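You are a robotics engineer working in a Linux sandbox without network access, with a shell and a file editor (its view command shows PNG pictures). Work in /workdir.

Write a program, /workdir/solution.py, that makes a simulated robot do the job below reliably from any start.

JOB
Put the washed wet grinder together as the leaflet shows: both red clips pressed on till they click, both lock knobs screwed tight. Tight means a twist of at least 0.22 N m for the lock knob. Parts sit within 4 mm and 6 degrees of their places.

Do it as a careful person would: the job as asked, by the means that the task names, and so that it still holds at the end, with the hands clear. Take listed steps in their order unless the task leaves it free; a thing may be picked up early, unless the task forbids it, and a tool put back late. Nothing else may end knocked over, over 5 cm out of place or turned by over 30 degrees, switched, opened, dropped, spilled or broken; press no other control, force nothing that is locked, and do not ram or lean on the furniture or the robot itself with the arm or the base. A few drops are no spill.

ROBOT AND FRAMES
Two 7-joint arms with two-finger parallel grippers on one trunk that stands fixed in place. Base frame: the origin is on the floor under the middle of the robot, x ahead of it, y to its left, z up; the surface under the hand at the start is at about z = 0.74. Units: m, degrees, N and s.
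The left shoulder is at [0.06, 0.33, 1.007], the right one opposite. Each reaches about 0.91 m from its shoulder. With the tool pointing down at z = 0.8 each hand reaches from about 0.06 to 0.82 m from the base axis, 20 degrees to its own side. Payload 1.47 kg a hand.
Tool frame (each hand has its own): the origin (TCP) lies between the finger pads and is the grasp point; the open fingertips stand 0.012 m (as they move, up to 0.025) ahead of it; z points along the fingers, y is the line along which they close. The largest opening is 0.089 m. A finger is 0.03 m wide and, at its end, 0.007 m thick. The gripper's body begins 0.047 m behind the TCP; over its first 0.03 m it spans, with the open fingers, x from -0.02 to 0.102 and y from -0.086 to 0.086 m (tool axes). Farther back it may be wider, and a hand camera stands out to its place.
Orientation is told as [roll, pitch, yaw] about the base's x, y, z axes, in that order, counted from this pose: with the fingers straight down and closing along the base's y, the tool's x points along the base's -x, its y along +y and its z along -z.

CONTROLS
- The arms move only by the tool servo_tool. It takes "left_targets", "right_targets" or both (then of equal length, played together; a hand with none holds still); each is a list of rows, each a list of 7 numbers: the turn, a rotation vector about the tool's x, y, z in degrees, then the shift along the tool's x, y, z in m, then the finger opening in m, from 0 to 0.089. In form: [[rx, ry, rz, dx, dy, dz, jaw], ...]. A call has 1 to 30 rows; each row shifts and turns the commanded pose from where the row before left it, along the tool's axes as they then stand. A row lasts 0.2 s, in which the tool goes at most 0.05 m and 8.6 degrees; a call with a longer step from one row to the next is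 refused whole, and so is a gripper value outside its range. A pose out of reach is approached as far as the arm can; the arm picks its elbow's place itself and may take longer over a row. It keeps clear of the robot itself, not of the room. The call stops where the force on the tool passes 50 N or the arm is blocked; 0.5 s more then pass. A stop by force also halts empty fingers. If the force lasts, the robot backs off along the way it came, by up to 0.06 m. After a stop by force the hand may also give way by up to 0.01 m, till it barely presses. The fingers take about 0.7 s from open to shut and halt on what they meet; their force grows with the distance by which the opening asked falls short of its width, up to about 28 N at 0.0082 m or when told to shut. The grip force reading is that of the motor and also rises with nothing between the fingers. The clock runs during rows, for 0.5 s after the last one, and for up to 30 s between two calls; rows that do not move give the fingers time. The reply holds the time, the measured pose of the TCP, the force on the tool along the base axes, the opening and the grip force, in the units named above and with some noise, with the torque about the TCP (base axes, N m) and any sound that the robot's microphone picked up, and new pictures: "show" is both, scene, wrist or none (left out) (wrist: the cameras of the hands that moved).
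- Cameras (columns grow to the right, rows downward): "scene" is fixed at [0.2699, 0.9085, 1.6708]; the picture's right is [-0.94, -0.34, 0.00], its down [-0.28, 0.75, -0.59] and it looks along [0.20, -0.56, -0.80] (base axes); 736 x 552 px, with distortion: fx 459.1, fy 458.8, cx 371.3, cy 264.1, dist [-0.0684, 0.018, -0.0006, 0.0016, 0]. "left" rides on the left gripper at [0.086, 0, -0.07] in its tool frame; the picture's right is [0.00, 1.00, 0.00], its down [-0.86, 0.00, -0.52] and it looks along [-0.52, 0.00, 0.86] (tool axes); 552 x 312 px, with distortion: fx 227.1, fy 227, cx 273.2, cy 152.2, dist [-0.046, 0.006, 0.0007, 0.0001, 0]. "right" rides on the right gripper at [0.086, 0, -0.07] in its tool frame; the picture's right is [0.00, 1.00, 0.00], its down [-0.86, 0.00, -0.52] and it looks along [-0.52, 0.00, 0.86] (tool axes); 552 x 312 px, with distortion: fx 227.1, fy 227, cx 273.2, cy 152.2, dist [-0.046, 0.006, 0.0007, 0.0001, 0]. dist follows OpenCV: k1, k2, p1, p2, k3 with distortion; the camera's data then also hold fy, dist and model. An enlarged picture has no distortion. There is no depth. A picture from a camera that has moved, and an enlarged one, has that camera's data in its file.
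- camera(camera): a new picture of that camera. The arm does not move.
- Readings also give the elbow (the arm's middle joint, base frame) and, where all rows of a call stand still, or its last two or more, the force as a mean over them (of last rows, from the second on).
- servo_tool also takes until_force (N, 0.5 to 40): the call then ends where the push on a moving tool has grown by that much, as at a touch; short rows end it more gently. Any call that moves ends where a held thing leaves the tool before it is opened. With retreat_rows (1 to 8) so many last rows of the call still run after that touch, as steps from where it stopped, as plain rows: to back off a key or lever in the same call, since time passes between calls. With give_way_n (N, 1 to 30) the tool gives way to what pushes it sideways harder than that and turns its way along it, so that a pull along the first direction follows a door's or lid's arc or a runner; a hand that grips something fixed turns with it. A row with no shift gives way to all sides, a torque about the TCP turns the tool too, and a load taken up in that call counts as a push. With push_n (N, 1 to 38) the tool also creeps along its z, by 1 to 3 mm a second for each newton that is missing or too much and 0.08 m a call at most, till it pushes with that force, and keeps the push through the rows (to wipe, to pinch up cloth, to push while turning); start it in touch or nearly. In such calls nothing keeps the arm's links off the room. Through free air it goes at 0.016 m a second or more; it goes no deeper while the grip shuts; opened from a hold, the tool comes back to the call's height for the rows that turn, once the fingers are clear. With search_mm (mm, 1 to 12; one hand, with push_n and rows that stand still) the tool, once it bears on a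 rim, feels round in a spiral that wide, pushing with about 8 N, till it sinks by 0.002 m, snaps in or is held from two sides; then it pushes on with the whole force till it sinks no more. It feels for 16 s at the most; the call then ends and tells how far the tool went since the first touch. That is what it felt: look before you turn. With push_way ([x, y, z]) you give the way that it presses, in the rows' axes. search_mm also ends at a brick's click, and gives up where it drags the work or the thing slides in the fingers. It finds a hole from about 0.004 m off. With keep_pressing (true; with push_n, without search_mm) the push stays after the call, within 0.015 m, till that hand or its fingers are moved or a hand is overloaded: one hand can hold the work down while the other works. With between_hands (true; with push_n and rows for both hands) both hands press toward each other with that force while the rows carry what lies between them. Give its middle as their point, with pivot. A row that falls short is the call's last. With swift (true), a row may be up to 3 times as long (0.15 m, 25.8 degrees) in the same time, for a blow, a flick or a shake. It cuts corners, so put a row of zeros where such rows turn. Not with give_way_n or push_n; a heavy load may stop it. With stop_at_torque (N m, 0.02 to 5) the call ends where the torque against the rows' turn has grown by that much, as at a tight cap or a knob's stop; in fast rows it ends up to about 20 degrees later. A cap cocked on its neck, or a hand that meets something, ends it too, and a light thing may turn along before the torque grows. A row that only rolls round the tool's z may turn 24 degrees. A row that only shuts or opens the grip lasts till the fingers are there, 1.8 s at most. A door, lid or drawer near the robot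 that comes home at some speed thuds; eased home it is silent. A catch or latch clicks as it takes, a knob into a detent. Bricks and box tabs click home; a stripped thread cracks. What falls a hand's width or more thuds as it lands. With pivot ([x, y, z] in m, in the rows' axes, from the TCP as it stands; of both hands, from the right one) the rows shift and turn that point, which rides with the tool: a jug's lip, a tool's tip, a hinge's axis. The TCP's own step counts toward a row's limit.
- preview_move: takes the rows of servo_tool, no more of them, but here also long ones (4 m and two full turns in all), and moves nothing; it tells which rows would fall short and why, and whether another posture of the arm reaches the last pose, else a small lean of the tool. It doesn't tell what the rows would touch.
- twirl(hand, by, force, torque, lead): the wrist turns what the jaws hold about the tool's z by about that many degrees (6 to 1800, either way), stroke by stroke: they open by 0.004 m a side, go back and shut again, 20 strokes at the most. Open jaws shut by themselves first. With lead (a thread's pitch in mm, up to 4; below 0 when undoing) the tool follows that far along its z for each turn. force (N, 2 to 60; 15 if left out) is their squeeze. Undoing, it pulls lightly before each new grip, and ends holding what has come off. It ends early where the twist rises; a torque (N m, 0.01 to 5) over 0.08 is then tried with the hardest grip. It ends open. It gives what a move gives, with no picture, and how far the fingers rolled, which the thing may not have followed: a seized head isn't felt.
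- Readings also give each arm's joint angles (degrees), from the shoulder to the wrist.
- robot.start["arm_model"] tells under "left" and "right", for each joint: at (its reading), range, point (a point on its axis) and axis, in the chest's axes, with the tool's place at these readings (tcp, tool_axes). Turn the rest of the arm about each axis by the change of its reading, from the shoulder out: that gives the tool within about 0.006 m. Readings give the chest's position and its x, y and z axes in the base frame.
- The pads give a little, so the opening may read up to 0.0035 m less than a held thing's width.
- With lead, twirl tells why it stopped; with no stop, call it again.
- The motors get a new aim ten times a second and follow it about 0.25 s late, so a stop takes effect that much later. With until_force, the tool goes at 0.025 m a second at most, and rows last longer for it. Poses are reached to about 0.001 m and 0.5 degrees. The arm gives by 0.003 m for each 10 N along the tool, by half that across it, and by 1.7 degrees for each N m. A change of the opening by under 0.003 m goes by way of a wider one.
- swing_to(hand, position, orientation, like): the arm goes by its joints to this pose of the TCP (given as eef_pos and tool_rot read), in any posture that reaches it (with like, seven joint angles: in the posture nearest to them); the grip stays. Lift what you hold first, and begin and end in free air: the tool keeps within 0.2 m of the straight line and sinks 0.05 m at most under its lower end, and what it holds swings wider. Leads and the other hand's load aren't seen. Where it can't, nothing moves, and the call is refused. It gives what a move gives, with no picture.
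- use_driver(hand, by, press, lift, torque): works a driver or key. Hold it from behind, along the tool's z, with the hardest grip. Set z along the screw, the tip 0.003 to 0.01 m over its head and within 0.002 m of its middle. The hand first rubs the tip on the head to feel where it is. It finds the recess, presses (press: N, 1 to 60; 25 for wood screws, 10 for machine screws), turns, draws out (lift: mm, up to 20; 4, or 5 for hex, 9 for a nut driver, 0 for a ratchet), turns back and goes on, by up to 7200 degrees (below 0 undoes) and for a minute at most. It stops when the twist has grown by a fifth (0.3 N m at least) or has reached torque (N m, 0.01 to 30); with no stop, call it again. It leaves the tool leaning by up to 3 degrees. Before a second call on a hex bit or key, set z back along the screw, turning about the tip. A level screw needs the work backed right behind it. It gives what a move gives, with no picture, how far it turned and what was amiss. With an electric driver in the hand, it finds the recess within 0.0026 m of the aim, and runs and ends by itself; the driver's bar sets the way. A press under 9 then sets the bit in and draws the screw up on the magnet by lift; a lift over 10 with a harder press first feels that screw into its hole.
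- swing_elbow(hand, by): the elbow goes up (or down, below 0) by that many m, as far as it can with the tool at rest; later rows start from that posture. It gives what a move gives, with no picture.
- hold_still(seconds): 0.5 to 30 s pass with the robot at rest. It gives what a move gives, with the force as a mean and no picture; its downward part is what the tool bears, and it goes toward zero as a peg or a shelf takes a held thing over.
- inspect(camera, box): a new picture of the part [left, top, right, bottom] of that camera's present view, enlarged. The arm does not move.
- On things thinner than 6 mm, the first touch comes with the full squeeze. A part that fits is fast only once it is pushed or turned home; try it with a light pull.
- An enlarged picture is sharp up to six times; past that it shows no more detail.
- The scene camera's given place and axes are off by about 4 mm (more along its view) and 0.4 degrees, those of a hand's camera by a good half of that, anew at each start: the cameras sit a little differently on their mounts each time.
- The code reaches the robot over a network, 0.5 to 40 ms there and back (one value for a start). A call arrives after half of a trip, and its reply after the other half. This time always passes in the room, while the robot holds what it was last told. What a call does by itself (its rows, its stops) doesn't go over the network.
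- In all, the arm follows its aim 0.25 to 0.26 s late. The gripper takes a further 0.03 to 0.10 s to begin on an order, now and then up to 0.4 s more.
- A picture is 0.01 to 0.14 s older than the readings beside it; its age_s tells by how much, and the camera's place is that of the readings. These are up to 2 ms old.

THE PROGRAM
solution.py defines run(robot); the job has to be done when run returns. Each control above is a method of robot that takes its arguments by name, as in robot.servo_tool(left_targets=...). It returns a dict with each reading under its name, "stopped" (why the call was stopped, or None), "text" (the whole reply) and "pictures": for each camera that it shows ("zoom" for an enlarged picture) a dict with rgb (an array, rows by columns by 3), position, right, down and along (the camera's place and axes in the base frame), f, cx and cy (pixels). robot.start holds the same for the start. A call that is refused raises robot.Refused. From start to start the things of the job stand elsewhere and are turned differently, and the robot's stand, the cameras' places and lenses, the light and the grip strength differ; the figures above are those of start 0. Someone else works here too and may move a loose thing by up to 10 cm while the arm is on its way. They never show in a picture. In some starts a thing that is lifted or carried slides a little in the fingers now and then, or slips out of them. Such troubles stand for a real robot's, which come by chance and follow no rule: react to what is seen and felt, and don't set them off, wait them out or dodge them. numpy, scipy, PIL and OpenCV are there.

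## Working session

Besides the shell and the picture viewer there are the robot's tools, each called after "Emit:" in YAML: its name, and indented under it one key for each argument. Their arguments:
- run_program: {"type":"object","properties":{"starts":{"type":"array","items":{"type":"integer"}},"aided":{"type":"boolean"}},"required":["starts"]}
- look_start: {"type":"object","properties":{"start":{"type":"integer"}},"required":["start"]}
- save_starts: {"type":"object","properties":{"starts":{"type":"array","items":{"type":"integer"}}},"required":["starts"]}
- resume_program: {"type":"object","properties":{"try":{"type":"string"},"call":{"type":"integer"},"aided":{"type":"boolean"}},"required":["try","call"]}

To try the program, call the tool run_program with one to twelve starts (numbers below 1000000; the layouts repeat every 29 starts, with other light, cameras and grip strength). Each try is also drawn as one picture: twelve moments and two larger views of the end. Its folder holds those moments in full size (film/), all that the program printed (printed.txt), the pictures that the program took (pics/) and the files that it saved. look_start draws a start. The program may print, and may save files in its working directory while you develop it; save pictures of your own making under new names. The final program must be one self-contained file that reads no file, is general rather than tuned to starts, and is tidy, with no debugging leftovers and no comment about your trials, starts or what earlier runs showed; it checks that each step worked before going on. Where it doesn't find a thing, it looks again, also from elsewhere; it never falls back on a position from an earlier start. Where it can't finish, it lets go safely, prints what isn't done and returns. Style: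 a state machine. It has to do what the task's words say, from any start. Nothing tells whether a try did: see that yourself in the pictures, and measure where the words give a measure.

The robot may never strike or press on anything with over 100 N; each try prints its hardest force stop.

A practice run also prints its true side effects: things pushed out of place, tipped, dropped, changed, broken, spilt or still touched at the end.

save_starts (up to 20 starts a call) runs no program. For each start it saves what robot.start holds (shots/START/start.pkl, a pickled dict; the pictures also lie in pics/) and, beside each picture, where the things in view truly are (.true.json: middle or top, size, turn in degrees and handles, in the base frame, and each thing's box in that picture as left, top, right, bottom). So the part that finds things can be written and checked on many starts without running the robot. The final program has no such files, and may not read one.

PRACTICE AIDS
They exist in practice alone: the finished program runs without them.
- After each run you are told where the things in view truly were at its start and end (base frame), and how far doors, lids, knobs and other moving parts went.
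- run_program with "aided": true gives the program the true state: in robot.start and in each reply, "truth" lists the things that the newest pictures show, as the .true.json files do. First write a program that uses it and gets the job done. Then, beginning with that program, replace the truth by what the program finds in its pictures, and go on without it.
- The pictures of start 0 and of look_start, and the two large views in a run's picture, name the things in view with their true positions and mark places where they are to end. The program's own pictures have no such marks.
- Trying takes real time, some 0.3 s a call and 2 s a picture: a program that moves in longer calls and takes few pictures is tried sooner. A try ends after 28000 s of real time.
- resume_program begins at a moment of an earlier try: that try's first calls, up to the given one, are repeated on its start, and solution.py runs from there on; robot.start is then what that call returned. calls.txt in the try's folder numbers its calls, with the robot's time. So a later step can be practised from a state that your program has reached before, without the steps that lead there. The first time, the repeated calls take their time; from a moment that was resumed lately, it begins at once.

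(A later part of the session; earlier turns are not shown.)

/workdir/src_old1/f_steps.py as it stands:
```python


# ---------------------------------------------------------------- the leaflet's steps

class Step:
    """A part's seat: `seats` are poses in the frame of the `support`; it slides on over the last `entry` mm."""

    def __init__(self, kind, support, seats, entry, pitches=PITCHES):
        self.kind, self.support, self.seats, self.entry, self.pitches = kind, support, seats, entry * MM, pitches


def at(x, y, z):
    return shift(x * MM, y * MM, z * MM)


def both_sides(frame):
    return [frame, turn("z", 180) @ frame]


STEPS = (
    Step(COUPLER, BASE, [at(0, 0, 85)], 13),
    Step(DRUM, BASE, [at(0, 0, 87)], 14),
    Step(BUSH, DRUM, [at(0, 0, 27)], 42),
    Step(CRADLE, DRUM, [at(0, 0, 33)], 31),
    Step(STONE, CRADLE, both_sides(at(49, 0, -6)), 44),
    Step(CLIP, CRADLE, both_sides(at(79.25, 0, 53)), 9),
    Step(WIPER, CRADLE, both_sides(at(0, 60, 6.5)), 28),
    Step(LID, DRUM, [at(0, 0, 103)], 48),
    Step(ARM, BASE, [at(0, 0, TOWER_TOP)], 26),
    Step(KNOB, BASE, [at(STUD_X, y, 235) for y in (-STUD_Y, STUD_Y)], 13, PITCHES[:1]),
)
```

```bash
cd /workdir; cat src/d_arm.py
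```

```text
# ---------------------------------------------------------------- the arms

WIDE = 0.089
CAMERA = pose((0.0856, 0, -0.07), np.array([[0, 1, 0], [-0.8558, 0, -0.5173], [-0.5173, 0, 0.8558]]).T)


class Setback(Exception):
    """Something didn't go as it should."""


class Hand:
    """One arm: its readings, its kinematics and its moves."""

    def __init__(self, rig, side):
        self.rig, self.side = rig, side
        start = rig.robot.start
        model = start["arm_model"][side]
        chest = pose(start["chest position"], np.array(start["chest axes"]).T)
        self.home = np.radians(model["at"])
        self.limits = np.radians(model["range"])
        self.pivots = apply(chest, model["point"])
        self.axes = unit(np.array(model["axis"]) @ chest[:3, :3].T)
        self.crosses = np.array([np.cross(np.eye(3), axis) for axis in self.axes])
        self.rest = chest @ pose(model["tcp"], Rotation.from_matrix(np.array(model["tool_axes"]).T).as_matrix())
        self.shoulder = self.pivots[1]
        self.mount = np.eye(4)
        self.jaw = WIDE
        self.bias = np.zeros(3)
        self.load = None
        self.calibrated = False
        self.park = tool_pose((0.33, 0.55 if side == "left" else -0.33, TABLE + 0.36), 180)
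        self.command = np.eye(4)
        self.lens = self.as_view(start["pictures"][side])
        self.command = self.tool

    # readings

    def reading(self, name):
        return self.rig.reply[f"{self.side}_{name}"]

    @property
    def tool(self):
        roll, pitch, yaw = self.reading("tool_rot")
        return tool_pose(self.reading("eef_pos") + self.bias, yaw, pitch, roll)

    @property
    def joints(self):
        return np.radians(self.reading("joint angles"))

    @property
    def width(self):
        return self.reading("grip_width")

    @property
    def force(self):
        return np.array(self.reading("contact_force"))

    # kinematics

    def chain(self, joints):
        """The joints' pivots and axes, and the tool's pose."""
        change = (joints - self.home)[:, None, None]
        turns = np.eye(3) + np.sin(change) * self.crosses + (1 - np.cos(change)) * self.crosses @ self.crosses
        axes, offset = np.eye(3), np.zeros(3)
        pivots, directions = np.zeros((7, 3)), np.zeros((7, 3))
        for i in range(7):
            pivots[i], directions[i] = axes @ self.pivots[i] + offset, axes @ self.axes[i]
            axes = axes @ turns[i]
            offset = pivots[i] - axes @ self.pivots[i]
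        return pivots, directions, pose(offset, axes) @ self.rest

    def solve(self, goal, joints, level_elbow=False):
        """The joint angles for a tool pose that are nearest to those given, or None."""
        joints = joints.copy()
        for count in range(30):
            pivots, axes, tool = self.chain(joints)
            error = np.r_[goal[:3, 3] - tool[:3, 3], 0.25 * cv2.Rodrigues(goal[:3, :3] @ tool[:3, :3].T)[0][:, 0]]
            jacobian = np.c_[cross(axes, tool[:3, 3] - pivots), 0.25 * axes].T
            back = jacobian.T @ np.linalg.inv(jacobian @ jacobian.T + 1e-4 * np.eye(6))
            untwist = -joints[2] * np.eye(7)[2] * (level_elbow and count < 15)
            swivel = untwist - back @ (jacobian @ untwist)
            if np.linalg.norm(error) < 1e-3 and np.abs(swivel).max() < 0.02:
                free = (joints[:6] > self.limits[:6, 0] + 0.1) & (joints[:6] < self.limits[:6, 1] - 0.1)
                return joints if free.all() and np.linalg.norm(pivots[5] - self.shoulder) < 0.645 else None
            step = back @ error + swivel
            joints += step * min(1.0, 0.5 / np.abs(step).max())
        return None

    def posture(self, goal):
        """Joint angles for a tool pose with the elbow up, or None."""
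        x, y, z = goal[:3, 3] - 0.247 * goal[:3, 2] - self.shoulder
        if math.hypot(x, y, z) > 0.73:
            return None
        joints = np.array([math.atan2(y, x) * self.axes[0, 2], 0.3, 0.0, 1.2, 0.0, 0.9, 0.0])
        _, axes, tool = self.chain(joints)
        joints[6] = math.atan2(cross(tool[:3, 0], goal[:3, 0]) @ axes[6], tool[:3, 0] @ goal[:3, 0])
        joints = self.solve(goal, joints, level_elbow=True)
        if joints is None:
            return None
        joints[6] = wrap(joints[6], 2 * np.pi)
        return joints if abs(joints[6]) < math.radians(160) else None

    def above(self, frame, height):
        """The pose lifted by that much; where the arm is too short for it, the tool leans outward."""
        x, y, _ = frame[:3, 3] - self.shoulder
        for angle in np.radians(range(0, 25, 4)):
            lifted = pose(frame[:3, 3] + height * UP, rotation(angle * unit(np.array([y, -x, 0]))) @ frame[:3, :3])
            joints = self.posture(lifted)
            if joints is not None and np.linalg.norm(self.chain(joints)[0][5] - self.shoulder) < 0.635:
                return lifted
        return raised(frame, height)

    def levelled(self, joints):
        """The same tool pose with the elbow up; None if the elbow is about there already."""
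        pivots, _, tool = self.chain(joints)
        level = self.solve(tool, joints, level_elbow=True)
        if level is None:
            level = self.posture(tool)
        return level if level is not None and np.linalg.norm(self.chain(level)[0][3] - pivots[3]) > 0.05 else None

    def links(self, joints):
        """Points along the middle of the arm, from the elbow to the gripper."""
        pivots, axes, tool = self.chain(joints)
        knee = apply(tool, [0, 0, -0.247])
        lines = [(pivots[2], pivots[3], 2), (pivots[3], pivots[5], 10), (pivots[5], knee, 3),
                 (knee, apply(tool, [0, 0, -0.19]), 3)]
        lines += [(pivots[i] - 0.03 * axes[i], pivots[i] + 0.03 * axes[i], 2) for i in (3, 5)]
        return np.concatenate([np.linspace(a, b, count) for a, b, count in lines])

    def outline(self, joints):
        """Like links, with the gripper and its camera."""
        gripper = [[0, 0, -0.12], [0, 0.035, -0.05], [0, -0.035, -0.05], [0, 0, -0.02], [0.055, 0, -0.09]]
        return np.r_[self.links(joints), apply(self.chain(joints)[2], gripper)]

    def sweep(self, goal, goal_joints, bulge=0.0):
        """Poses from the present one to the goal, round the shoulder, the wrist turning the way its range allows."""
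        ends = []
        for frame, joints in ((self.tool, self.joints), (goal, goal_joints)):
            x, y, z = frame[:3, 3] - self.shoulder
            yaw, pitch, roll = Rotation.from_matrix(frame[:3, :3] @ TOOL_DOWN).as_euler("ZYX", degrees=True)
            pivots = self.chain(joints)[0]
            forearm = pivots[5] - pivots[3]
            spin = math.degrees(math.atan2(forearm[1], forearm[0]) + joints[6] * self.axes[6, 2]) + 180
            ends.append(np.array([math.hypot(x, y), math.atan2(y, x), z, spin + wrap(yaw - spin), pitch, roll]))
        first, change = ends[0], ends[1] - ends[0]
        length = math.hypot(change[0], (first[0] + change[0] / 2) * change[1], change[2], 2 * bulge)
        poses = []
        for share in np.linspace(0, 1, 2 + int(max(length / 0.02, np.abs(change[3:]).sum() / 10))):
            radius, bearing, z, *angles = first + share * change
            radius += bulge * math.sin(math.pi * share)
            poses.append(tool_pose(self.shoulder + [radius * math.cos(bearing), radius * math.sin(bearing), z], *angles))
        return poses

    # moves

    def servo(self, rows, **options):
        """Play rows. The joints land a little beside the commanded pose, so that pose is tracked by a running mean."""
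        rows = [[float(value) for value in row] for row in rows]
        reply = self.rig.call("servo_tool", **{f"{self.side}_targets": rows}, **options)
        for row in rows:
            self.command = self.command @ pose(row[3:6], rotation(np.radians(row[:3])))
        if reply["stopped"] or distance(self.command, self.tool) > 3 * MM or angle_between(self.command, self.tool) > 1:
            self.command = self.tool
        elif np.any(np.array(rows)[:, :6]):
            self.command = between(self.command, self.tool, 0.3)
        return reply

    def use(self, control, **arguments):
        reply = self.rig.call(control, hand=self.side, **arguments)
        self.command = self.tool
        return reply

    def rows_along(self, poses, pace, spin=8.0):
        """Rows through the poses from the present one; `pace` is the longest step, eased at both ends."""
        poses = [self.command] + list(poses)
        costs = [max(distance(a, b) / pace, angle_between(a, b) / spin, 1e-6) for a, b in zip(poses, poses[1:])]
        marks = np.r_[0, np.cumsum(costs)]
        steps = np.ones(max(1, math.ceil(marks[-1])))
        if pace > 0.012 and len(steps) > 1:
            steps = np.r_[0.5, np.ones(max(0, math.ceil(marks[-1] - 1.25))), 0.55, 0.2]
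        rows, last = [], poses[0]
        for mark in np.cumsum(steps) / steps.sum() * marks[-1]:
            i = min(int(np.searchsorted(marks, mark)), len(poses) - 1)
            here = between(poses[i - 1], poses[i], (mark - marks[i - 1]) / costs[i - 1])
            step, last = inverse(last) @ here, here
            rows.append([*np.degrees(rotation_vector(step)), *step[:3, 3], self.jaw])
        return rows

    def follow(self, poses, pace=0.045, spin=8.0, **options):
        """Go through the poses; tells why the move ended early, or None."""
        rows = self.rows_along(poses, pace, spin)
        for first in range(0, len(rows), 30):
            reply = self.servo(rows[first:first + 30], **options)
            if reply["stopped"] or "out of reach" in reply["text"]:
                return reply["stopped"] or "the arm fell short"
        return None

    def go(self, poses, pace=0.045, spin=8.0, **options):
        stopped = self.follow(poses, pace, spin, **options)
        if stopped:
            raise Setback(stopped)

    def feel(self, poses, pace, force):
        """Go through the poses till something is touched; tells whether it was."""
        stopped = self.follow(poses, pace, until_force=force)
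        if stopped and "force" not in stopped:
            raise Setback(stopped)
        return bool(stopped)

    def press_down(self, force, rows, **options):
        way = [float(value) for value in -self.tool[2, :3]]
        self.servo([[0] * 6 + [self.jaw]] * rows, push_n=force, push_way=way, **options)
        self.command = self.tool

    def wait(self, rows=1):
        self.servo([[0] * 6 + [self.jaw]] * rows)

    def raise_elbow(self):
        if self.levelled(self.joints) is not None:
            self.use("swing_elbow", by=0.15)

    def set_jaw(self, opening):
        self.jaw = float(np.clip(opening, 0, WIDE))
        return self.servo([[0] * 6 + [self.jaw]])

    # the camera

    def aim(self, point, range_, spin, outward):
        """The tool pose from which the camera looks straight at the point; the tool leans `outward` of the shoulder."""
        x, y, _ = point - self.shoulder
        frame = turn("z", math.degrees(math.atan2(y, x))) @ turn("y", -outward) @ tool_pose((0, 0, 0), spin)
        return shift(*(point - apply(frame @ CAMERA, [0, 0, range_]))) @ frame

    def as_view(self, picture):
        view = View(picture, self.mount)
        view.tool = view.stated @ inverse(CAMERA)
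        change = view.tool[:3, 3] - self.tool[:3, 3]
        self.bias, self.command = self.bias + change, shift(*change) @ self.command
        view.screens = [(finger_shape(self.width, 1.2), view.tool)]
        return view

    def picture(self):
        return self.as_view(self.rig.call("camera", camera=self.side)["pictures"][self.side])

    def close_up(self, points):
        """An enlarged picture of the points, or None if they are out of view."""
        lens = self.lens
        local = apply(inverse(self.tool @ CAMERA @ self.mount), points)
        pixels = np.stack(lens.pixels(*local[local[:, 2] > 0.02].T), -1)
        if not len(pixels):
            return None
        size = np.array([lens.width, lens.height])
        low, high = np.clip(pixels.min(0), 0, size), np.clip(pixels.max(0), 0, size)
        if (high - low).min() < 3:
            return None
        half = size / 2 * np.clip(((high - low) / size).max(), 1 / 6, 1)
        centre = np.clip((low + high) / 2, half, size - half)
        box = [int(value) for value in np.round(np.r_[centre - half, centre + half])]
        return self.as_view(self.rig.call("inspect", camera=self.side, box=box)["pictures"]["zoom"])


class Rig:
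    """The robot, with its latest readings."""

    def __init__(self, robot):
        self.robot, self.reply, self.sounds = robot, robot.start, []
        self.hands = self.left, self.right = Hand(self, "left"), Hand(self, "right")

    def other(self, hand):
        return self.right if hand is self.left else self.left

    def call(self, control, **arguments):
        try:
            reply = getattr(self.robot, control)(**arguments)
        except self.robot.Refused as refusal:
            raise Setback(f"{control} was refused: {refusal}") from refusal
        self.reply = {**self.reply, **reply}
        self.sounds += [line for line in reply["text"].splitlines() if line.startswith("heard")]
        return reply
```

```bash
cd /workdir; cat src/e_bench.py
```

```text
# ---------------------------------------------------------------- room to move

LINK_RADIUS = 0.06
SIDE_ROOM = 0.51


class Bench:
    """What stands on the worktop, and the ways round it."""

    def __init__(self, rig):
        self.rig = rig
        self.things = [Thing(PEDESTAL, shift(*hand.shoulder[:2], TABLE)) for hand in rig.hands]
        self.places = np.zeros((0, 2))

    @property
    def extent(self):
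        """The corners of the part of the worktop that things have been seen on."""
        return self.places.min(0), self.places.max(0)

    def note_places(self):
        middles = [thing.middle[:2] for thing in self.things if thing.kind is not PEDESTAL]
        self.places = np.r_[self.places, np.reshape(middles, (-1, 2))]

    def all(self, kind):
        return [thing for thing in self.things if thing.kind is kind]

    def one(self, kind):
        return self.all(kind)[0]

    def loose(self, *kinds):
        return [thing for thing in self.things if thing.kind in (kinds or HANDLES) and not thing.support]

    def missing(self):
        """The kinds of which too few have been seen clearly."""
        return [kind for kind in LARGE + SMALL if sum(thing.score > CLEAR for thing in self.all(kind)) < kind.count]

    def correct(self, thing, frame):
        """Take a new pose for a thing, and for all that is fitted on it."""
        change = frame @ inverse(thing.frame)
        for rider in self.things:
            if rider.support is thing:
                self.correct(rider, change @ rider.frame)
        thing.frame = frame

    def screens(self, *skip):
        return [(thing.kind.bulk, thing.frame) for thing in self.things if thing not in skip]

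    def gap(self, points, skip=(), cap=0.04):
        """The least distance from the points to any thing, or to the side of the work space."""
        low, high = points.min(0), points.max(0)
        side = min(-SIDE_ROOM, self.rig.right.reading("eef_pos")[1] - 0.12, self.places[:, 1].min(initial=0) - 0.17)
        gaps = [cap, low[1] - side]
        for thing in self.things:
            middle, size = thing.middle, np.linalg.norm(thing.kind.high - thing.kind.middle) + cap
            if thing not in skip and (low < middle + size).all() and (high > middle - size).all():
                gaps.append(thing.gap(points, cap))
        return min(gaps)

    def arm_fits(self, hand, joints, other_joints, slack=0.0):
        """Whether the arm's links keep off the things and the other arm."""
        links = hand.links(joints)
        apart = np.linalg.norm(hand.outline(joints)[:, None] - self.rig.other(hand).outline(other_joints), axis=2)
        skip = self.all(PEDESTAL) + [hand.load]
        return (apart.min() > 2 * LINK_RADIUS + 0.025 - 4 * slack and links[:, 0].min() > -0.2 - 4 * slack
                and self.gap(links, skip, 0.1) > LINK_RADIUS - slack)

    def body(self, hand):
        """Points on the hand and on what it holds, in the tool's frame."""
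        parts = list(hand_points(round(hand.width / MM)))
        if hand.load:
            parts.append(apply(hand.load.in_hand, hand.load.kind.bulk.point))
        return np.concatenate(parts)

    def arch(self, hand, poses, margin):
        """The poses, lifted like a taut string over what stands in the way, and over any loose part wherever it is."""
        body = self.body(hand)
        floor = max([TABLE] + [thing.top for thing in self.loose() if thing is not hand.load]) + 0.015
        heights = []
        for frame in poses:
            points = apply(frame, body)
            least = max(0.0, floor - points[:, 2].min())
            lift = next((lift for lift in np.arange(least, 0.45, 0.012)
                         if self.gap(points + lift * UP, [hand.load]) >= margin), None)
            if lift is None:
                return None
            heights.append(frame[2, 3] + lift)
        lifted = [height > frame[2, 3] for height, frame in zip(heights, poses)]
        heights = [max([heights[i]] + [heights[k] for k in (i - 1, i + 1) if 0 <= k < len(poses) and lifted[k]])
                   for i in range(len(poses))]
        for i, k in itertools.combinations(range(len(poses)), 2):
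            heights[i:k + 1] = np.maximum(heights[i:k + 1], np.linspace(heights[i], heights[k], k + 1 - i))
        return [raised(frame, height - frame[2, 3]) for height, frame in zip(heights, poses)] + [poses[-1]]

    def legs(self, hand, poses, slack):
        """The poses, cut where the elbow has to be swung up again; None if the arm can't follow them."""
        joints, other_joints, legs = hand.joints, self.rig.other(hand).joints, [[]]
        for count, frame in enumerate(poses):
            joints = hand.solve(frame, joints)
            if joints is None or abs(joints[6]) > max(math.radians(171), abs(hand.joints[6])):
                return None
            if count > 1 and not self.arm_fits(hand, joints, other_joints, slack):
                return None
            legs[-1].append(frame)
            level = hand.levelled(joints) if count % 3 == 2 and count < len(poses) - 3 else None
            if level is not None:
                joints = level
                legs.append([])
        return legs

    def route(self, hand, goal):
        """A clear way for the hand to the goal, in legs, or None."""
        goal_joints = hand.posture(goal)
        if goal_joints is None:
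            return None
        for (margin, slack), bulge in itertools.product(((0.03, 0.0), (0.014, 0.003), (0.009, 0.007)),
                                                        (0.0, -0.08, 0.07, -0.16)):
            poses = self.arch(hand, hand.sweep(goal, goal_joints, bulge), margin)
            legs = poses and self.legs(hand, poses, slack)
            if legs:
                return legs
        return None

    def travel(self, hand, goal):
        """Take the hand to the goal; tells whether there was a way."""
        if distance(hand.tool, goal) < 3 * MM and angle_between(hand.tool, goal) < 1:
            return True
        hand.raise_elbow()
        legs = self.route(hand, goal)
        for poses in legs or ():
            hand.go(poses, 0.035 if hand.load else 0.048, 7.0 if hand.load else 8.4)
            hand.raise_elbow()
        return bool(legs)

    def make_way(self, hand):
        """Park the hand that isn't about to work; where it has no way, the other one is parked first."""
        other = self.rig.other(hand)
        if not self.travel(other, other.park) and self.travel(hand, hand.park):
            self.travel(other, other.park)


# ---------------------------------------------------------------- grips

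class Handle:
    """Where a part is gripped (mm, its own frame): the fingers shut across `width` at `centres`.

    They reach down to `lowest`; `yaws` are the ways the tool may face, `rolls` its turns round a stone's axle."""

    def __init__(self, width, centres, lowest, yaws, rolls=(0,)):
        self.width, self.centres, self.lowest = width * MM, np.array(centres) * MM, lowest * MM
        self.yaws, self.rolls = yaws, rolls

    def grips(self, pitch):
        """Poses of the tool in the part's frame."""
        grips = []
        for centre, yaw, roll in itertools.product(self.centres, self.yaws, self.rolls):
            frame = tool_pose((0, 0, 0), yaw, pitch)
            corners = apply(frame, [[x, 0, tip_reach(self.width)] for x in (-0.015, 0.015)]) + centre
            depth = (corners[:, 2].min() - self.lowest) / -frame[2, 2]
            grips.append(shift(*centre) @ turn("x", roll) @ frame @ shift(z=depth))
        return grips


ANY_WAY = range(0, 360, 15)
HANDLES = {  # the first one serves for fitting the part, the others only for moving it
    COUPLER: [Handle(56, [(0, 0, 8)], 2.5, ANY_WAY)],
    DRUM: [Handle(6, [(-100.5, 0, 100)], 74, (90, 270))],
    BUSH: [Handle(22, [(0, 0, 7)], 2.5, ANY_WAY)],
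    CRADLE: [Handle(20, [(0, 0, 85)], 68, ANY_WAY)],
    STONE: [Handle(56, [(0, 0, 28)], 21.5, (0, 180)), Handle(56, [(0, 0, 28)], 21.5, (0, 180), (-24, -12, 12, 24)),
            Handle(46, [(0, 0, 28)], 34, (90, 270))],
    CLIP: [Handle(27, [(-3, 0, 10), (3, 0, 10)], 4.5, (0, 180)), Handle(17, [(0, 0, 10)], 3, (90, 270))],
    WIPER: [Handle(17.6, [(0, -3, 33)], 20, (90, 270))],
    LID: [Handle(39, [(0, 0, 18)], 12, ANY_WAY)],
    ARM: [Handle(40, [(105, 0, 7), (80, 0, 7)], 2.5, (0, 180))],
    KNOB: [Handle(32, [(0, 0, 14)], 6, ANY_WAY)],
}
PITCHES = ((0,), (12, -12), (24, -24), (34, -34), (44, -44))
IMPOSSIBLE = math.inf
RELEASE = 0.008
HOVER = 0.022
HANGING = 58.0


def alike(kind, frame):
    """The poses in which a part looks the same."""
    return [frame @ turn("z", angle) for angle in range(0, 360, kind.period or 15)]


class Move:
    """One part taken by one hand from where it lies to a target pose."""

    def __init__(self, cost, hand, thing, handle, grip, opening, target):
        self.cost, self.hand, self.thing, self.handle, self.grip = cost, hand, thing, handle, grip
        self.opening, self.origin, self.target = opening, thing.frame, target

    @property
    def depth(self):
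        """How far the fingers reach down beside the part."""
        return self.thing.kind.high[2] - self.handle.lowest


def cheapest(moves):
    return min(filter(None, moves), key=lambda move: move.cost, default=None)


class Planner:
    """Chooses hands, grips and places."""

    def __init__(self, bench):
        self.bench, self.rig = bench, bench.rig
        self.parked = {hand: hand.posture(hand.park) for hand in self.rig.hands}
        self.failed = []

    def arm_cost(self, hand, tool, rise):
        """The cost of the arm's posture with the tool at this pose, and straight above it."""
        cost = 0.0
        for frame in (tool, raised(tool, rise)):
            joints = hand.posture(frame)
            if joints is None or not self.bench.arm_fits(hand, joints, self.parked[self.rig.other(hand)]):
                return IMPOSSIBLE
            degrees = np.abs(np.degrees(joints))
            cost = max(cost, (max(0, degrees[6] - 120) / 30) ** 2 + (max(0, degrees[3] - 158) / 12) ** 2
                       + (max(0, 62 - degrees[3]) / 14) ** 2 + (max(0, degrees[4] - 50) / 30) ** 2)
        return cost

    def hand_cost(self, tool, openings, thing, frame):
        """The cost of how near the hand comes to things, with `thing` standing at `frame`, and of a poor view."""
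        tips, rest = (apply(tool, np.concatenate(points))
                      for points in zip(*(hand_points(round(opening / MM)) for opening in openings)))
        tips, rest = (np.r_[points, points + 0.018 * UP] for points in (tips, rest))
        tip_gap = self.bench.gap(tips, [thing], 0.012)
        rest_gap = min(self.bench.gap(rest, [thing], 0.02), Thing(thing.kind, frame).gap(apply(tool, PALM), 0.02),
                       rest[:, 2].min() - TABLE)
        if tip_gap < 1.2 * MM or rest_gap < 3.5 * MM or tips[:, 2].min() < TABLE + 1.5 * MM:
            return IMPOSSIBLE
        slant = 180 - lean(tool @ CAMERA)
        return (max(0, 0.01 - tip_gap) / 0.005) ** 2 + (max(0, 0.016 - rest_gap) / 0.007) ** 2 + max(0, slant - 35) / 15

    def history_cost(self, hand, tool):
        """Grips like those that have failed cost more."""
        return sum(3 for other, tried in self.failed if other is hand and angle_between(tool, tried) < 40)

    def pick_cost(self, hand, thing, handle, grip):
        """The cost of taking the thing with this grip, and the best opening."""
        tool, width = thing.frame @ grip, handle.width
        cost = self.arm_cost(hand, tool, 0.07) + self.history_cost(hand, tool)
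        if cost == IMPOSSIBLE:
            return cost, None
        return min((cost + extra + self.hand_cost(tool, (width, width + spare), thing, thing.frame), width + spare)
                   for spare, extra in ((0.018, 0.0), (0.009, 0.6)))

    def put_cost(self, hand, thing, handle, grip, target, rise):
        tool, openings = target @ grip, (handle.width, handle.width + RELEASE)
        cost = self.arm_cost(hand, tool, rise)
        return cost if cost == IMPOSSIBLE else cost + self.hand_cost(tool, openings, thing, target)

    def best_move(self, hands, thing, targets, rise, handles, pitches):
        """The best way to take the thing to any of the target poses, or None; `hands` maps each to its cost."""
        best, least = None, IMPOSSIBLE
        for tier, group in enumerate(pitches):
            for handle, hand, pitch in itertools.product(handles, hands, group):
                start = 0.8 * tier + hands[hand] + 0.5 * handles.index(handle)
                if start >= least:
                    continue
                picks = [(*self.pick_cost(hand, thing, handle, grip), grip) for grip in handle.grips(pitch)]
                puts = {}
                for cost, opening, grip in sorted(picks, key=lambda pick: pick[0]):
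                    for target in targets:
                        if start + cost < least:
                            key = tuple(np.round(target @ grip, 3).flat)
                            if key not in puts:
                                puts[key] = self.put_cost(hand, thing, handle, grip, target, rise)
                            total = start + cost + puts[key] + angle_between(thing.frame, target) / 600
                            if total < least:
                                best, least = Move(total, hand, thing, handle, grip, opening, target), total
        return best

    def fitting(self, fitters, thing, step, targets, tiers=4):
        """The best move that takes the thing straight to a seat, or None."""
        if thing.kind is DRUM:
            return self.rolling_move(fitters, thing, targets)
        return self.best_move(fitters, thing, targets, step.entry + 0.014, HANDLES[thing.kind][:1],
                              PITCHES[:1 if step.thread else tiers])

    def free_spots(self, thing):
        """Places among the parts with room round them, those in easy reach of both hands first."""
        low, high = self.bench.extent
        spots = [np.array([x, y, TABLE]) for x in np.arange(low[0] + 0.02, high[0], 0.025)
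                 for y in np.arange(low[1], high[1], 0.025)]
        ring = np.c_[circle(thing.kind.radius, count=12), np.full(12, 0.005)]
        ring = np.r_[ring, ring * [0.5, 0.5, 1], [[0, 0, 0.005]]]
        ranked = []
        for spot in spots:
            room = self.bench.gap(spot + ring, [thing], 0.07)
            strain = sum((np.linalg.norm((spot - hand.shoulder)[:2]) - 0.48) ** 2 for hand in self.rig.hands)
            if room > 0.02 and spot[0] - thing.kind.radius > low[0] - 0.02:
                ranked.append((30 * strain + 20 * (0.07 - room), spot))
        kept = []
        for _, spot in sorted(ranked, key=lambda item: item[0]):
            if all(np.linalg.norm(spot - other) > 0.05 for other in kept):
                kept.append(spot)
        return kept

    def relay(self, fitters, thing, step, targets):
        """A move to a free spot from which the thing can be taken on to a seat, or None."""
        kind, origin, best = thing.kind, thing.frame, None
        angles = range(0, kind.period, 45) if kind.period > 90 else [heading(origin)]
        movers = dict.fromkeys(self.rig.hands, 2.5)
        for spot in self.free_spots(thing)[:8]:
            for staged in turned(kind, spot, angles):
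                thing.frame = staged
                onward = self.fitting(fitters, thing, step, targets, 2)
                thing.frame = origin
                if onward and (best is None or onward.cost < best.cost):
                    poses = alike(kind, staged)
                    move = (self.rolling_move(movers, thing, poses) if kind is DRUM
                            else self.best_move(movers, thing, poses, 0.04, HANDLES[kind], PITCHES))
                    if move:
                        move.cost += onward.cost
                        best = cheapest([best, move])
            if best:
                return best
        return None

    def rolling_cost(self, hand, drum, frame, grip):
        """The cost of rolling the drum over its edge between standing at `frame` and hanging from the hand."""
        edge = apply(frame, [0.104, 0, -0.02])
        if edge[2] < TABLE:
            borne = edge[0] > self.bench.extent[0][0] - 0.02
        else:
            base = self.bench.one(BASE)
            borne = BASE.bulk.holds(apply(inverse(base.frame), [edge]), -0.011)[0]
        cost = self.hand_cost(frame @ grip, (0.004, 0.024), drum, frame) if borne else IMPOSSIBLE
        for angle in np.linspace(0, HANGING, 4):
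            if cost < IMPOSSIBLE:
                points = apply(tipped(frame, angle), DRUM.bulk.point)
                points = points[(points[:, 2] > frame[2, 3] + 0.025) | (edge[2] < TABLE)]
                gap = self.bench.gap(points, [drum, self.bench.one(COUPLER)], 0.025)
                cost += IMPOSSIBLE if angle and gap < 0.004 else ((0.025 - gap) / 0.02) ** 2
                cost += self.arm_cost(hand, tipped(frame, angle) @ grip, 0.1) / 4
        return cost

    def rolling_move(self, hands, drum, targets):
        """The drum is too heavy to be held level by friction, so it is rolled up, carried hanging and rolled down."""
        moves, handle = [], HANDLES[DRUM][0]
        for hand, grip in itertools.product(hands, handle.grips(0)):
            ups = [(self.rolling_cost(hand, drum, frame, grip) + self.history_cost(hand, frame @ grip), frame)
                   for frame in alike(DRUM, drum.frame)]
            downs = [(self.rolling_cost(hand, drum, on_foot(target), grip), target) for target in targets]
            for (up, origin), (down, target) in itertools.product(ups, downs):
                if up + down < IMPOSSIBLE:
                    cost = hands[hand] + up + down + angle_between(origin, target) / 200
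                    moves.append(Move(cost, hand, drum, handle, grip, 0.024, target))
                    moves[-1].origin = origin
        return cheapest(moves)


def on_foot(target):
    """Where the drum would stand on its foot; on the coupler it sits a little higher."""
    return raised(target, -3 * MM) if target[2, 3] > TABLE + 0.04 else target
```

```bash
cd /workdir; cat src/f_steps.py src/g_eyes.py
```

```text
# ---------------------------------------------------------------- the leaflet's steps

class Step:
    """A part's `seats` are poses in the frame of its `support`.

    It slides on over the last `entry` mm, of which the last `thread` mm are screwed."""

    def __init__(self, kind, support, seats, entry, thread=0):
        self.kind, self.support, self.seats, self.entry, self.thread = kind, support, seats, entry * MM, thread * MM


def both_sides(frame):
    return [frame, turn("z", 180) @ frame]


STEPS = (
    Step(COUPLER, BASE, [at(0, 0, 85)], 13),
    Step(DRUM, BASE, [at(0, 0, 87)], 8),
    Step(BUSH, DRUM, [at(0, 0, 27)], 42),
    Step(CRADLE, DRUM, [at(0, 0, 33)], 31),
    Step(STONE, CRADLE, both_sides(at(49, 0, -6)), 44),
    Step(CLIP, CRADLE, both_sides(at(79.25, 0, 53)), 9),
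    Step(WIPER, CRADLE, both_sides(at(0, 60, 7.4)), 27),
    Step(LID, DRUM, [at(0, 0, 103)], 48),
    Step(ARM, BASE, [at(0, 0, TOWER_TOP)], 26),
    Step(KNOB, BASE, [at(STUD_X, y, 235) for y in (-STUD_Y, STUD_Y)], 13, 8),
)


# ---------------------------------------------------------------- finding and measuring

CUBE = np.array(list(itertools.product((-1, 1), repeat=3)))
SUPPORT_SPREAD = {BASE: spread(0.6, 0.6, 0.2, 0.03, 0.03, 0.15), DRUM: spread(1.5, 1.5, 0.3, 0.1, 0.1, 0),
                  CRADLE: spread(1, 1, 0.3, 0.25, 0.25, 8)}


def nearest_alike(kind, frame, like):
    """Of the poses in which the part looks as at `frame`, the one turned most nearly as `like`."""
    twist = heading(inverse(frame) @ like)
    return frame @ turn("z", twist - wrap(twist, kind.period) if kind.period else twist)


def overlap(thing, other):
    """Whether two things would take up the same room."""
    def core(one):
        return apply(one.frame, one.kind.middle + 0.7 * (one.kind.bulk.point - one.kind.middle))
    return min(thing.gap(core(other), 0.01), other.gap(core(thing), 0.01)) < 0


class Eyes:
    """Finds things and measures them with the cameras."""

    def __init__(self, bench):
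        self.bench, self.rig = bench, bench.rig

    def zoom(self, hand, points, margin):
        return hand.close_up((np.asarray(points)[:, None] + margin * CUBE).reshape(-1, 3))

    def zoom_on(self, hand, kind, frame, margin):
        view = self.zoom(hand, apply(frame, kind.box), margin)
        if view is None:
            raise Setback(f"the {kind.name} is out of view")
        return view

    def look_from(self, hand, point, range_, spin):
        """Aim the camera at the point, as steeply as the arm allows; tells whether the hand got there."""
        goals = [hand.aim(point, range_, spin, outward) for outward in (0, 15, 31, 45)]
        for goal in sorted(goals, key=lambda goal: -lean(goal @ CAMERA)):
            if self.bench.gap(apply(goal, self.bench.body(hand))) > 0.025 and self.bench.travel(hand, goal):
                hand.wait()
                return True
        return False

    def look_out(self, point, range_, spins):
        """Bring a camera over the point; gives its hand, or None."""
        for hand in self.rig.hands[::1 if point[1] > -0.05 else -1]:
            self.bench.make_way(hand)
            hand.raise_elbow()
            if any(self.look_from(hand, point, range_, spin) for spin in spins):
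                hand.set_jaw(max(hand.jaw, WIDE * (self.bench.gap(apply(hand.tool, hand_points(89)[1])) > 0.02)))
                return hand
        return None

    # finding

    def find_leaflet(self):
        """The leaflet is the tallest thing, so it is placed roughly from the scene camera before the arms move."""
        view = View(self.rig.robot.start["pictures"]["scene"], np.eye(4))
        for guess in sightings(view, LEAFLET, np.array([0.7, 0.15, TABLE]), 0.4, [])[:1]:
            self.bench.things.append(Thing(LEAFLET, guess.frame, 0.2))

    def scan(self, hand):
        """Take in what the hand's camera shows; each likely thing is tried in an enlarged picture."""
        view = hand.picture()
        along = view.frame[:3, 2]
        centre = view.eye + along * (TABLE - view.eye[2]) / along[2]
        for kind in LARGE + SMALL:
            known = self.bench.all(kind)
            if sum(thing.score > SURE for thing in known) == kind.count:
                continue
            screens = self.bench.screens(*[thing for thing in self.bench.things if thing.score <= SURE and (
                thing.kind in SMALL or thing.kind is kind)])
            area = (np.r_[known[0].middle[:2], TABLE], 0.1) if kind is LEAFLET and known else (centre, 0.42)
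            for guess in sightings(view, kind, *area, screens)[:kind.count + 1]:
                if guess.score > 0.25:
                    self.confirm(hand, guess, screens)

    def confirm(self, hand, guess, screens):
        kind = guess.kind
        if any(other.score > SURE for other in self.rivals(Thing(kind, guess.frame))):
            return
        best = self.sight_closely(hand, kind, guess.frame, screens)
        if best and best.score > SEEN:
            thing = Thing(kind, best.frame, best.score)
            thing.sighting, rivals = best, self.rivals(thing)
            if all(rival.score < thing.score for rival in rivals):
                self.bench.things = [other for other in self.bench.things if other not in rivals] + [thing]

    def rivals(self, thing):
        """The known things that can't be right if this one is."""
        rivals = [other for other in self.bench.things if overlap(thing, other)]
        twins = sorted((other for other in self.bench.all(thing.kind) if other not in rivals), key=lambda twin: -twin.score)
        return rivals + twins[thing.kind.count - 1:]

    def sight_closely(self, hand, kind, frame, screens):
        view = self.zoom(hand, apply(frame, kind.box), 0.012)
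        if view is None:
            return None
        found = [Sighting(view, kind, frame, 3 * MM, screens)]
        if found[0].score < 0.55 and kind not in (BASE, LEAFLET):
            found += sight_near(view, kind, np.r_[apply(frame, kind.middle)[:2], frame[2, 3]], 0.012, screens)
        return best_first(found)[0]

    def relocate(self, hand, thing):
        """Measure a loose thing anew; tells whether it is still about where it was."""
        best = self.sight_closely(hand, thing.kind, thing.frame, self.bench.screens(thing))
        if best is None or best.score <= SEEN:
            return False
        thing.frame, thing.score, thing.sighting = nearest_alike(thing.kind, best.frame, thing.frame), best.score, best
        return True

    def recheck(self, hand):
        """Forget the loose things in plain view that are no longer where they were."""
        view = hand.picture()
        for thing in self.bench.loose():
            plain = Match(view, thing.kind.look, thing.frame, self.bench.screens(thing)).share > 0.9
            if plain and not self.relocate(hand, thing):
                self.bench.things.remove(thing)

    # measuring

    def calibrate(self, hand):
        """Measure the base from several sides, and with it how the camera sits on the hand."""
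        base = self.bench.one(BASE)
        known = self.rig.other(hand).calibrated
        drive, studs = apply(base.frame, [[0, 0, 0.09], [STUD_X * MM, 0, 0.235]])
        ring = apply(base.frame, np.c_[circle(108), np.full(48, 84)] * MM)
        pair = apply(base.frame, [[STUD_X * MM, y * MM, 0.235] for y in (-STUD_Y, STUD_Y)])
        self.bench.make_way(hand)
        views = []
        for point, range_, spin in ((drive, 0.22, 270), (studs, 0.18, 270), (studs, 0.18, 180), (drive, 0.28, 180),
                                    (drive, 0.22, 90), (studs, 0.18, 90), (studs, 0.2, 30), (drive, 0.27, 30)):
            if self.look_from(hand, point, range_, spin):
                views += ([self.zoom(hand, [drive], 0.012), self.zoom(hand, ring, 0)] if point is drive
                          else [self.zoom(hand, pair, 0.022)])
        views = [view for view in views if view]
        if len(views) < (3 if known else 6):
            return
        screens = self.bench.screens(base)
        unsure = spread(0.6, 0.6, 0.2, 0.03, 0.03, 0.15) if known else spread(6, 6, 0.5, 0.01, 0.01, 2)
        frame = fit_coarsely(BASE.look, base.frame, views, unsure)
        for reach in (3 * MM, 1.5 * MM):
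            frame = fit(BASE.look, frame, views, unsure, reach, screens, mount_unsure=spread(3, 3, 3, 0.4, 0.4, 0.4))
        hand.calibrated = agreement(BASE, frame, views, screens) > SURE
        if not hand.calibrated:
            hand.mount[:] = np.eye(4)
        elif not known:
            base.frame, base.score = frame, 1.0

    def refit(self):
        """Place the things anew along their lines of sight, now that the cameras are known better."""
        for thing in self.bench.loose():
            if thing.sighting:
                eye, middle = thing.sighting.view.eye, thing.middle
                ray = apply(thing.sighting.view.frame, thing.sighting.line) - eye
                thing.frame = shift(*(eye + ray * (middle[2] - eye[2]) / ray[2] - middle)) @ thing.frame

    def measure_grip(self, hand, thing):
        """Where the thing is in the shut hand while it still stands."""
        hand.wait()
        view = self.zoom_on(hand, thing.kind, thing.frame, 0.006)
        thing.frame = fit(thing.kind.look, thing.frame, [view], spread(3, 3, 0.1, 0.1, 0.1, 5), 2.5 * MM,
                          self.bench.screens(thing), pose(thing.middle))
        thing.in_hand = inverse(view.tool) @ thing.frame

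    def measure_slide(self, hand):
        """Allow for any slide of the held thing, which goes down along the pads and round their middle."""
        thing, shape = hand.load, hand.load.kind.look
        hand.wait()
        view = self.zoom_on(hand, thing.kind, hand.tool @ thing.in_hand, 0.012)
        held, screens = view.tool @ thing.in_hand, self.bench.screens(thing)
        across = view.tool[:3, 1]
        upward = unit(UP - across * across[2])
        pads = pose(apply(view.tool, [0, 0, 0.01]), np.c_[cross(across, upward), across, upward])
        rated = [(Match(view, shape, held, screens).quality() + 0.03, held)]
        for drop, tilt in ((0, 0), (5, 0), (-5, 0), (10, 0), (2, 10), (2, -10)):
            start = pads @ shift(z=-drop * MM) @ turn("y", tilt) @ inverse(pads) @ held
            frame = fit(shape, start, [view], spread(0.7, 0.3, 4, 0.5, 5, 2), 3 * MM, screens, pads)
            rated.append((Match(view, shape, frame, screens).quality() - 0.02 * bool(drop), frame))
            if max(quality for quality, _ in rated) > 0.55:
                break
        thing.frame = max(rated, key=lambda item: item[0])[1]
        thing.in_hand = inverse(view.tool) @ thing.frame
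        return view

    def view_support(self, hand, support, seat):
        """Pictures of what the held part is to sit on: of all of it, and of the seat."""
        hand.wait()
        views = [self.zoom(hand, apply(support.frame, support.kind.box), 0), self.zoom(hand, [seat[:3, 3]], 0.035)]
        views = [view for view in views if view]
        for view in views:
            view.screens.append((hand.load.kind.bulk, view.tool @ hand.load.in_hand))
        return views

    def measure_support(self, hand, support, views):
        """The support's pose as this hand's camera sees it."""
        screens = self.bench.screens(support, hand.load)
        frame = fit(support.kind.look, support.frame, views, SUPPORT_SPREAD[support.kind], 3 * MM, screens)
        if agreement(support.kind, frame, views, screens) < 0.2:
            return support.frame
        if support.support:
            self.bench.correct(support, frame)
        return frame

    def measure_fitted(self, hand, thing):
        """The pose of a part that has just been let go, or None if it doesn't show there."""
        hand.wait()
        view, screens = self.zoom_on(hand, thing.kind, thing.frame, 0.008), self.bench.screens(thing)
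        frame = fit(thing.kind.look, thing.frame, [view], spread(1.5, 1.5, 1.5, 1.5, 1.5, 5), 2.5 * MM, screens,
                    pose(thing.middle))
        return frame if agreement(thing.kind, frame, [view], screens) > SEEN else None
```

```bash
cd /workdir; cat src/h_job.py src/z_main.py
```

```text
# ---------------------------------------------------------------- the job

LOOKOUTS = ((0.32, 0.2), (0.32, 0.6), (0.64, 0.6), (0.64, 0.15), (0.64, -0.15), (0.32, -0.22))
CLOSER_LOOKOUTS = tuple(itertools.product((0.28, 0.5, 0.72), (-0.32, -0.05, 0.2, 0.45, 0.72)))
PATIENCE = 8
SEATED = 2 * MM
TIGHT = 0.31


class Job:
    """The state machine: each state is a method that returns the next one."""

    def __init__(self, robot):
        self.rig = Rig(robot)
        self.bench = Bench(self.rig)
        self.eyes = Eyes(self.bench)
        self.planner = Planner(self.bench)
        self.open_seats = [(step, seat) for step in STEPS for seat in step.seats]
        self.move = self.step = self.seat = self.suspect = None
        self.views = []
        self.setbacks = self.searches = self.tries = 0

    def run(self):
        state = self.survey
        while state:
            state = self.attempt(state)

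    def attempt(self, state):
        try:
            return state()
        except (Setback, ValueError, IndexError, cv2.error) as setback:
            print(f"{state.__name__}: {setback}")
            self.setbacks += 1
            return self.recover if self.setbacks <= PATIENCE else self.give_up

    # finding the parts

    def survey(self):
        self.eyes.find_leaflet()
        for place in LOOKOUTS:
            hand = self.eyes.look_out(np.r_[place, TABLE], 0.45, (180, 90, 270))
            if hand:
                self.eyes.scan(hand)
        return self.search if self.bench.missing() else self.calibrate

    def search(self):
        """Look again, first at the place where something went amiss, then from other places, till nothing is missing."""
        spins = np.roll([180, 90, 270, 30], self.searches)
        self.searches += 1
        places = list(CLOSER_LOOKOUTS)
        doubtful = [thing.middle[:2] for thing in self.bench.loose() if thing.score <= CLEAR]
        if self.suspect is None and doubtful:
            self.suspect = doubtful[0]
        if self.suspect is not None:
            places = [self.suspect] + sorted(places, key=lambda place: np.linalg.norm(self.suspect - place))
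        self.suspect = None
        for count, place in enumerate(places):
            hand = self.eyes.look_out(np.r_[place, TABLE], 0.38, spins)
            if hand:
                if not count:
                    self.eyes.recheck(hand)
                self.eyes.scan(hand)
                if not self.bench.missing():
                    break
        return self.choose

    def calibrate(self):
        for hand in self.rig.hands:
            if not hand.calibrated:
                self.eyes.calibrate(hand)
        if not any(hand.calibrated for hand in self.rig.hands):
            self.bench.things.remove(self.bench.one(BASE))
            raise Setback("the base couldn't be measured")
        self.eyes.refit()
        self.bench.note_places()
        return self.choose

    def choose(self):
        """Plan the next part's way to its seat, if need be by way of a free spot."""
        self.move = None
        if not self.open_seats:
            return self.finish
        step = self.step = self.open_seats[0][0]
        loose = self.bench.loose(step.kind)
        if not loose or not self.bench.all(BASE):
            raise Setback(f"the {(BASE if loose else step.kind).name} wasn't found")
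        fitters = {hand: cost for hand, cost in zip(self.rig.hands, (0.0, 1.5)) if hand.calibrated}
        if not fitters:
            return self.calibrate
        support = self.bench.one(step.support)
        targets = [frame for owner, seat in self.open_seats if owner is step
                   for frame in alike(step.kind, support.frame @ seat)]
        direct = self.move = cheapest(self.planner.fitting(fitters, thing, step, targets) for thing in loose)
        if direct is None or direct.cost > 8:
            self.move = cheapest([direct] + [self.planner.relay(fitters, thing, step, targets) for thing in loose])
        if self.move is None:
            self.suspect = loose[0].middle[:2]
            raise Setback(f"no way was found to grip the {step.kind.name}")
        self.seat = inverse(support.frame) @ self.move.target if self.move is direct else None
        self.move.thing.frame, self.tries = self.move.origin, 0
        return self.approach

    # taking a part

    def approach(self):
        """Come over the part in two stages, measuring it at each."""
        move, hand, thing = self.move, self.move.hand, self.move.thing
        clear = move.depth + 0.012
        self.bench.make_way(hand)
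        hand.set_jaw(min(hand.jaw, move.opening))
        if not self.bench.travel(hand, hand.above(thing.frame @ move.grip, clear + 0.06)):
            raise Setback(f"there is no way to the {thing.kind.name}")
        hand.set_jaw(move.opening)
        for nearer in (False, True):
            if nearer:
                hand.go([raised(thing.frame @ move.grip, clear)], 0.005, until_force=7)
                hand.wait()
            if not self.eyes.relocate(hand, thing):
                self.forget(thing)
                return self.search
            if distance(thing.frame, move.origin) > 0.006 or angle_between(thing.frame, move.origin) > 8:
                return self.choose
        return self.take

    def take(self):
        move, hand, thing = self.move, self.move.hand, self.move.thing
        goal = thing.frame @ move.grip
        hand.go([raised(goal, hand.tool[2, 3] - goal[2, 3] - 0.003), goal], 0.004, until_force=7)
        hand.set_jaw(0)
        if not self.holds():
            raise Setback(f"the fingers missed the {thing.kind.name}")
        self.eyes.measure_grip(hand, thing)
        hand.load, move.origin = thing, thing.frame
        return self.lift

    def lift(self):
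        hand, thing = self.move.hand, self.move.thing
        if thing.kind is DRUM:
            hand.go([self.holding(tipped(thing.frame, angle)) for angle in np.linspace(0, HANGING, 18)[1:]], 0.008, 2.5)
        hand.go([raised(hand.command, 0.025)], 0.008)
        return self.carry

    def holds(self):
        return -0.0045 < self.move.hand.width - self.move.handle.width < 0.003

    def holding(self, frame):
        """The tool's pose at which the held part is at that pose."""
        return frame @ inverse(self.move.thing.in_hand)

    @property
    def landing(self):
        """The tool's pose at which the held part comes to rest."""
        target = self.move.target
        return self.holding(tipped(on_foot(target), HANGING) if self.move.thing.kind is DRUM else target)

    @property
    def entry(self):
        return 0.0 if self.seat is None else self.step.entry

    @property
    def shortfall(self):
        """How far the held part is above the place that it can be pushed to."""
        return self.move.hand.tool[2, 3] - self.landing[2, 3] - (0.0 if self.seat is None else self.step.thread)

    # putting it in place

    def carry(self):
        """Take the part over its place, stopping where the camera can still see the seat under it."""
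        hand = self.move.hand
        goals = [hand.above(self.landing, self.entry + HOVER + more) for more in (0.045, 0.0)]
        if not any(self.bench.travel(hand, goal) for goal in goals):
            raise Setback(f"there is no way to carry the {hand.load.kind.name}")
        if self.seat is not None:
            self.views = self.eyes.view_support(hand, self.bench.one(self.step.support), self.move.target)
        hand.go(goals[1:], 0.005, until_force=7)
        return self.align

    def align(self):
        """Measure the part and its support with the same camera, so that the camera's errors cancel."""
        move, hand = self.move, self.move.hand
        if not self.holds():
            raise Setback(f"the {move.thing.kind.name} is no longer in the fingers")
        self.eyes.measure_slide(hand)
        if self.seat is not None:
            support = self.bench.one(self.step.support)
            self.views = self.views + self.eyes.view_support(hand, support, move.target)
            move.target = self.eyes.measure_support(hand, support, self.views) @ self.seat
        self.views = []
        return self.insert

    def insert(self):
        hand, goal = self.move.hand, self.landing
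        for rise in (0.014, 0.009, 0.004):
            hand.go([raised(goal, self.entry + rise)], 0.005, until_force=7)
        if not hand.feel([raised(goal, -0.008)], 0.002, 4 if hand.load.kind is DRUM else 6):
            raise Setback(f"the {hand.load.kind.name} met nothing at its place")
        hand.wait()
        return self.settle

    def settle(self):
        """Go on by how far down the part has got."""
        kind = self.move.thing.kind
        if kind is DRUM:
            return self.roll_down
        if self.seat is None:
            return self.release
        if self.shortfall > SEATED:
            return self.ease
        return {CLIP: self.click, KNOB: self.screw}.get(kind, self.release)

    def ease(self):
        """The part has stopped short: let it find its way in under a light push, else lift it and measure again."""
        hand = self.move.hand
        for options in ({}, {"give_way_n": 2}, {"search_mm": 4}):
            if options:
                hand.press_down(8, 10, **options)
            self.eyes.measure_slide(hand)
            if self.shortfall <= SEATED:
                return self.settle
        self.tries += 1
        if self.tries > 2:
            raise Setback(f"the {hand.load.kind.name} doesn't go on")
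        hand.go([raised(hand.tool, max(0.0, self.entry - self.shortfall) + 0.01)], 0.005, until_force=12)
        return self.carry

    def roll_down(self):
        hand, target = self.move.hand, self.move.target
        if self.shortfall > 0.005:
            raise Setback("the drum met something above its place")
        last = 3.2 if on_foot(target) is not target else 0.0
        hand.go([self.holding(tipped(on_foot(target), angle)) for angle in np.linspace(HANGING, last, 18)], 0.006, 2)
        hand.go([self.holding(target)], 0.003, 1)
        return self.release

    def click(self):
        """Press the clip on till it is heard to take."""
        hand = self.move.hand
        for force in (5, 8):
            if not self.heard_click():
                hand.feel([raised(hand.tool, -0.008)], 0.001, force)
        if not self.heard_click():
            raise Setback("the clip didn't click")
        return self.release

    def heard_click(self):
        return any("snap" in sound or "click" in sound for sound in self.rig.sounds)

    def screw(self):
        """Turn the knob down its stud till it is tight on the lock arm."""
        hand = self.move.hand
        for _ in range(8):
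            reply = hand.use("twirl", by=1800, force=15, torque=TIGHT, lead=1.25)
            if "rose to the torque" in reply["text"]:
                break
        else:
            raise Setback("the knob doesn't come tight")
        hand.jaw = hand.width
        return self.release

    def release(self):
        move, hand, thing = self.move, self.move.hand, self.move.thing
        thing.frame = nearest_alike(thing.kind, hand.tool @ thing.in_hand, move.target)
        hand.set_jaw(move.handle.width + RELEASE)
        hand.load = None
        self.withdraw(hand, move.depth + 0.01)
        return self.verify

    def withdraw(self, hand, clear):
        """Lift the hand off the part, and on to where the camera has it all in view."""
        start = hand.tool
        hand.go([raised(start, clear)], 0.005, until_force=10)
        hand.go([hand.above(start, clear + 0.03)], 0.02)

    def verify(self):
        move, hand, thing = self.move, self.move.hand, self.move.thing
        if self.seat is None:
            thing.frame = move.target
            if self.eyes.relocate(hand, thing):
                return self.choose
            self.forget(thing)
            return self.search
        support = self.bench.one(self.step.support)
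        entry = min((entry for entry in self.open_seats if entry[0] is self.step),
                    key=lambda entry: distance(entry[1], self.seat))
        seat = nearest_alike(thing.kind, support.frame @ entry[1], move.target if thing.kind.period else support.frame)
        seen = self.eyes.measure_fitted(hand, thing)
        for spin in (180, 90, 270):
            if not sits(thing.kind, seen, seat) and self.eyes.look_from(hand, thing.middle, 0.2, spin):
                seen = self.eyes.measure_fitted(hand, thing)
        if not sits(thing.kind, seen, seat):
            self.forget(thing)
            raise Setback(f"the {thing.kind.name} isn't seen in its place")
        thing.frame = seat @ turn("z", heading(inverse(seat) @ seen) if thing.kind is CRADLE else 0)
        thing.support, thing.score = support, 1.0
        self.open_seats = [other for other in self.open_seats if other is not entry]
        self.planner.failed, self.rig.sounds, self.setbacks = [], [], 0
        return self.choose

    # when something goes wrong

    def forget(self, thing):
        self.suspect = thing.middle[:2]
        self.bench.things.remove(thing)

    def recover(self):
        """Get clear, put back what is still held, and look again."""
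        move, self.rig.sounds = self.move, []
        if move is None:
            return self.search
        hand, thing = move.hand, move.thing
        self.planner.failed.append((hand, move.origin @ move.grip))
        hand.wait(3)
        if hand.load and self.holds():
            hand.follow([raised(hand.tool, 0.03)], 0.005, until_force=15)
            move.target, self.seat = move.origin, None
            return self.carry
        if hand.load:
            thing.frame, hand.load = hand.tool @ thing.in_hand, None
            self.forget(thing)
        self.move, self.suspect = None, thing.middle[:2]
        hand.set_jaw(max(hand.jaw, move.handle.width + RELEASE))
        self.withdraw(hand, move.depth + 0.01)
        return self.search

    def give_up(self):
        for hand in self.rig.hands:
            with contextlib.suppress(Setback):
                if hand.load:
                    hand.follow([raised(hand.tool, TABLE - hand.tool[2, 3])], 0.004, until_force=6)
                    hand.set_jaw(hand.width + RELEASE + 0.004)
                    hand.load = None
                    self.withdraw(hand, 0.04)
        print("Not done:", ", ".join(step.kind.name for step, _ in self.open_seats))
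        return self.finish

    def finish(self):
        for hand in self.rig.hands:
            with contextlib.suppress(Setback):
                self.bench.travel(hand, hand.park)
        if not self.open_seats:
            print("The grinder is put together.")
        return None


def sits(kind, frame, seat):
    """Whether a part seen at `frame` is in its seat; the cradle is free to turn on its bush."""
    if frame is None:
        return False
    off = inverse(seat) @ nearest_alike(kind, frame, seat)
    slant = math.degrees(math.asin(abs(off[2, 0]))) if kind is STONE else lean(off)
    return (np.linalg.norm(apply(off, kind.middle) - kind.middle) < 0.003 and slant < 4.5
            and abs(heading(off)) < (20 if kind is CRADLE else 5.5))


def run(robot):
    Job(robot).run()
```

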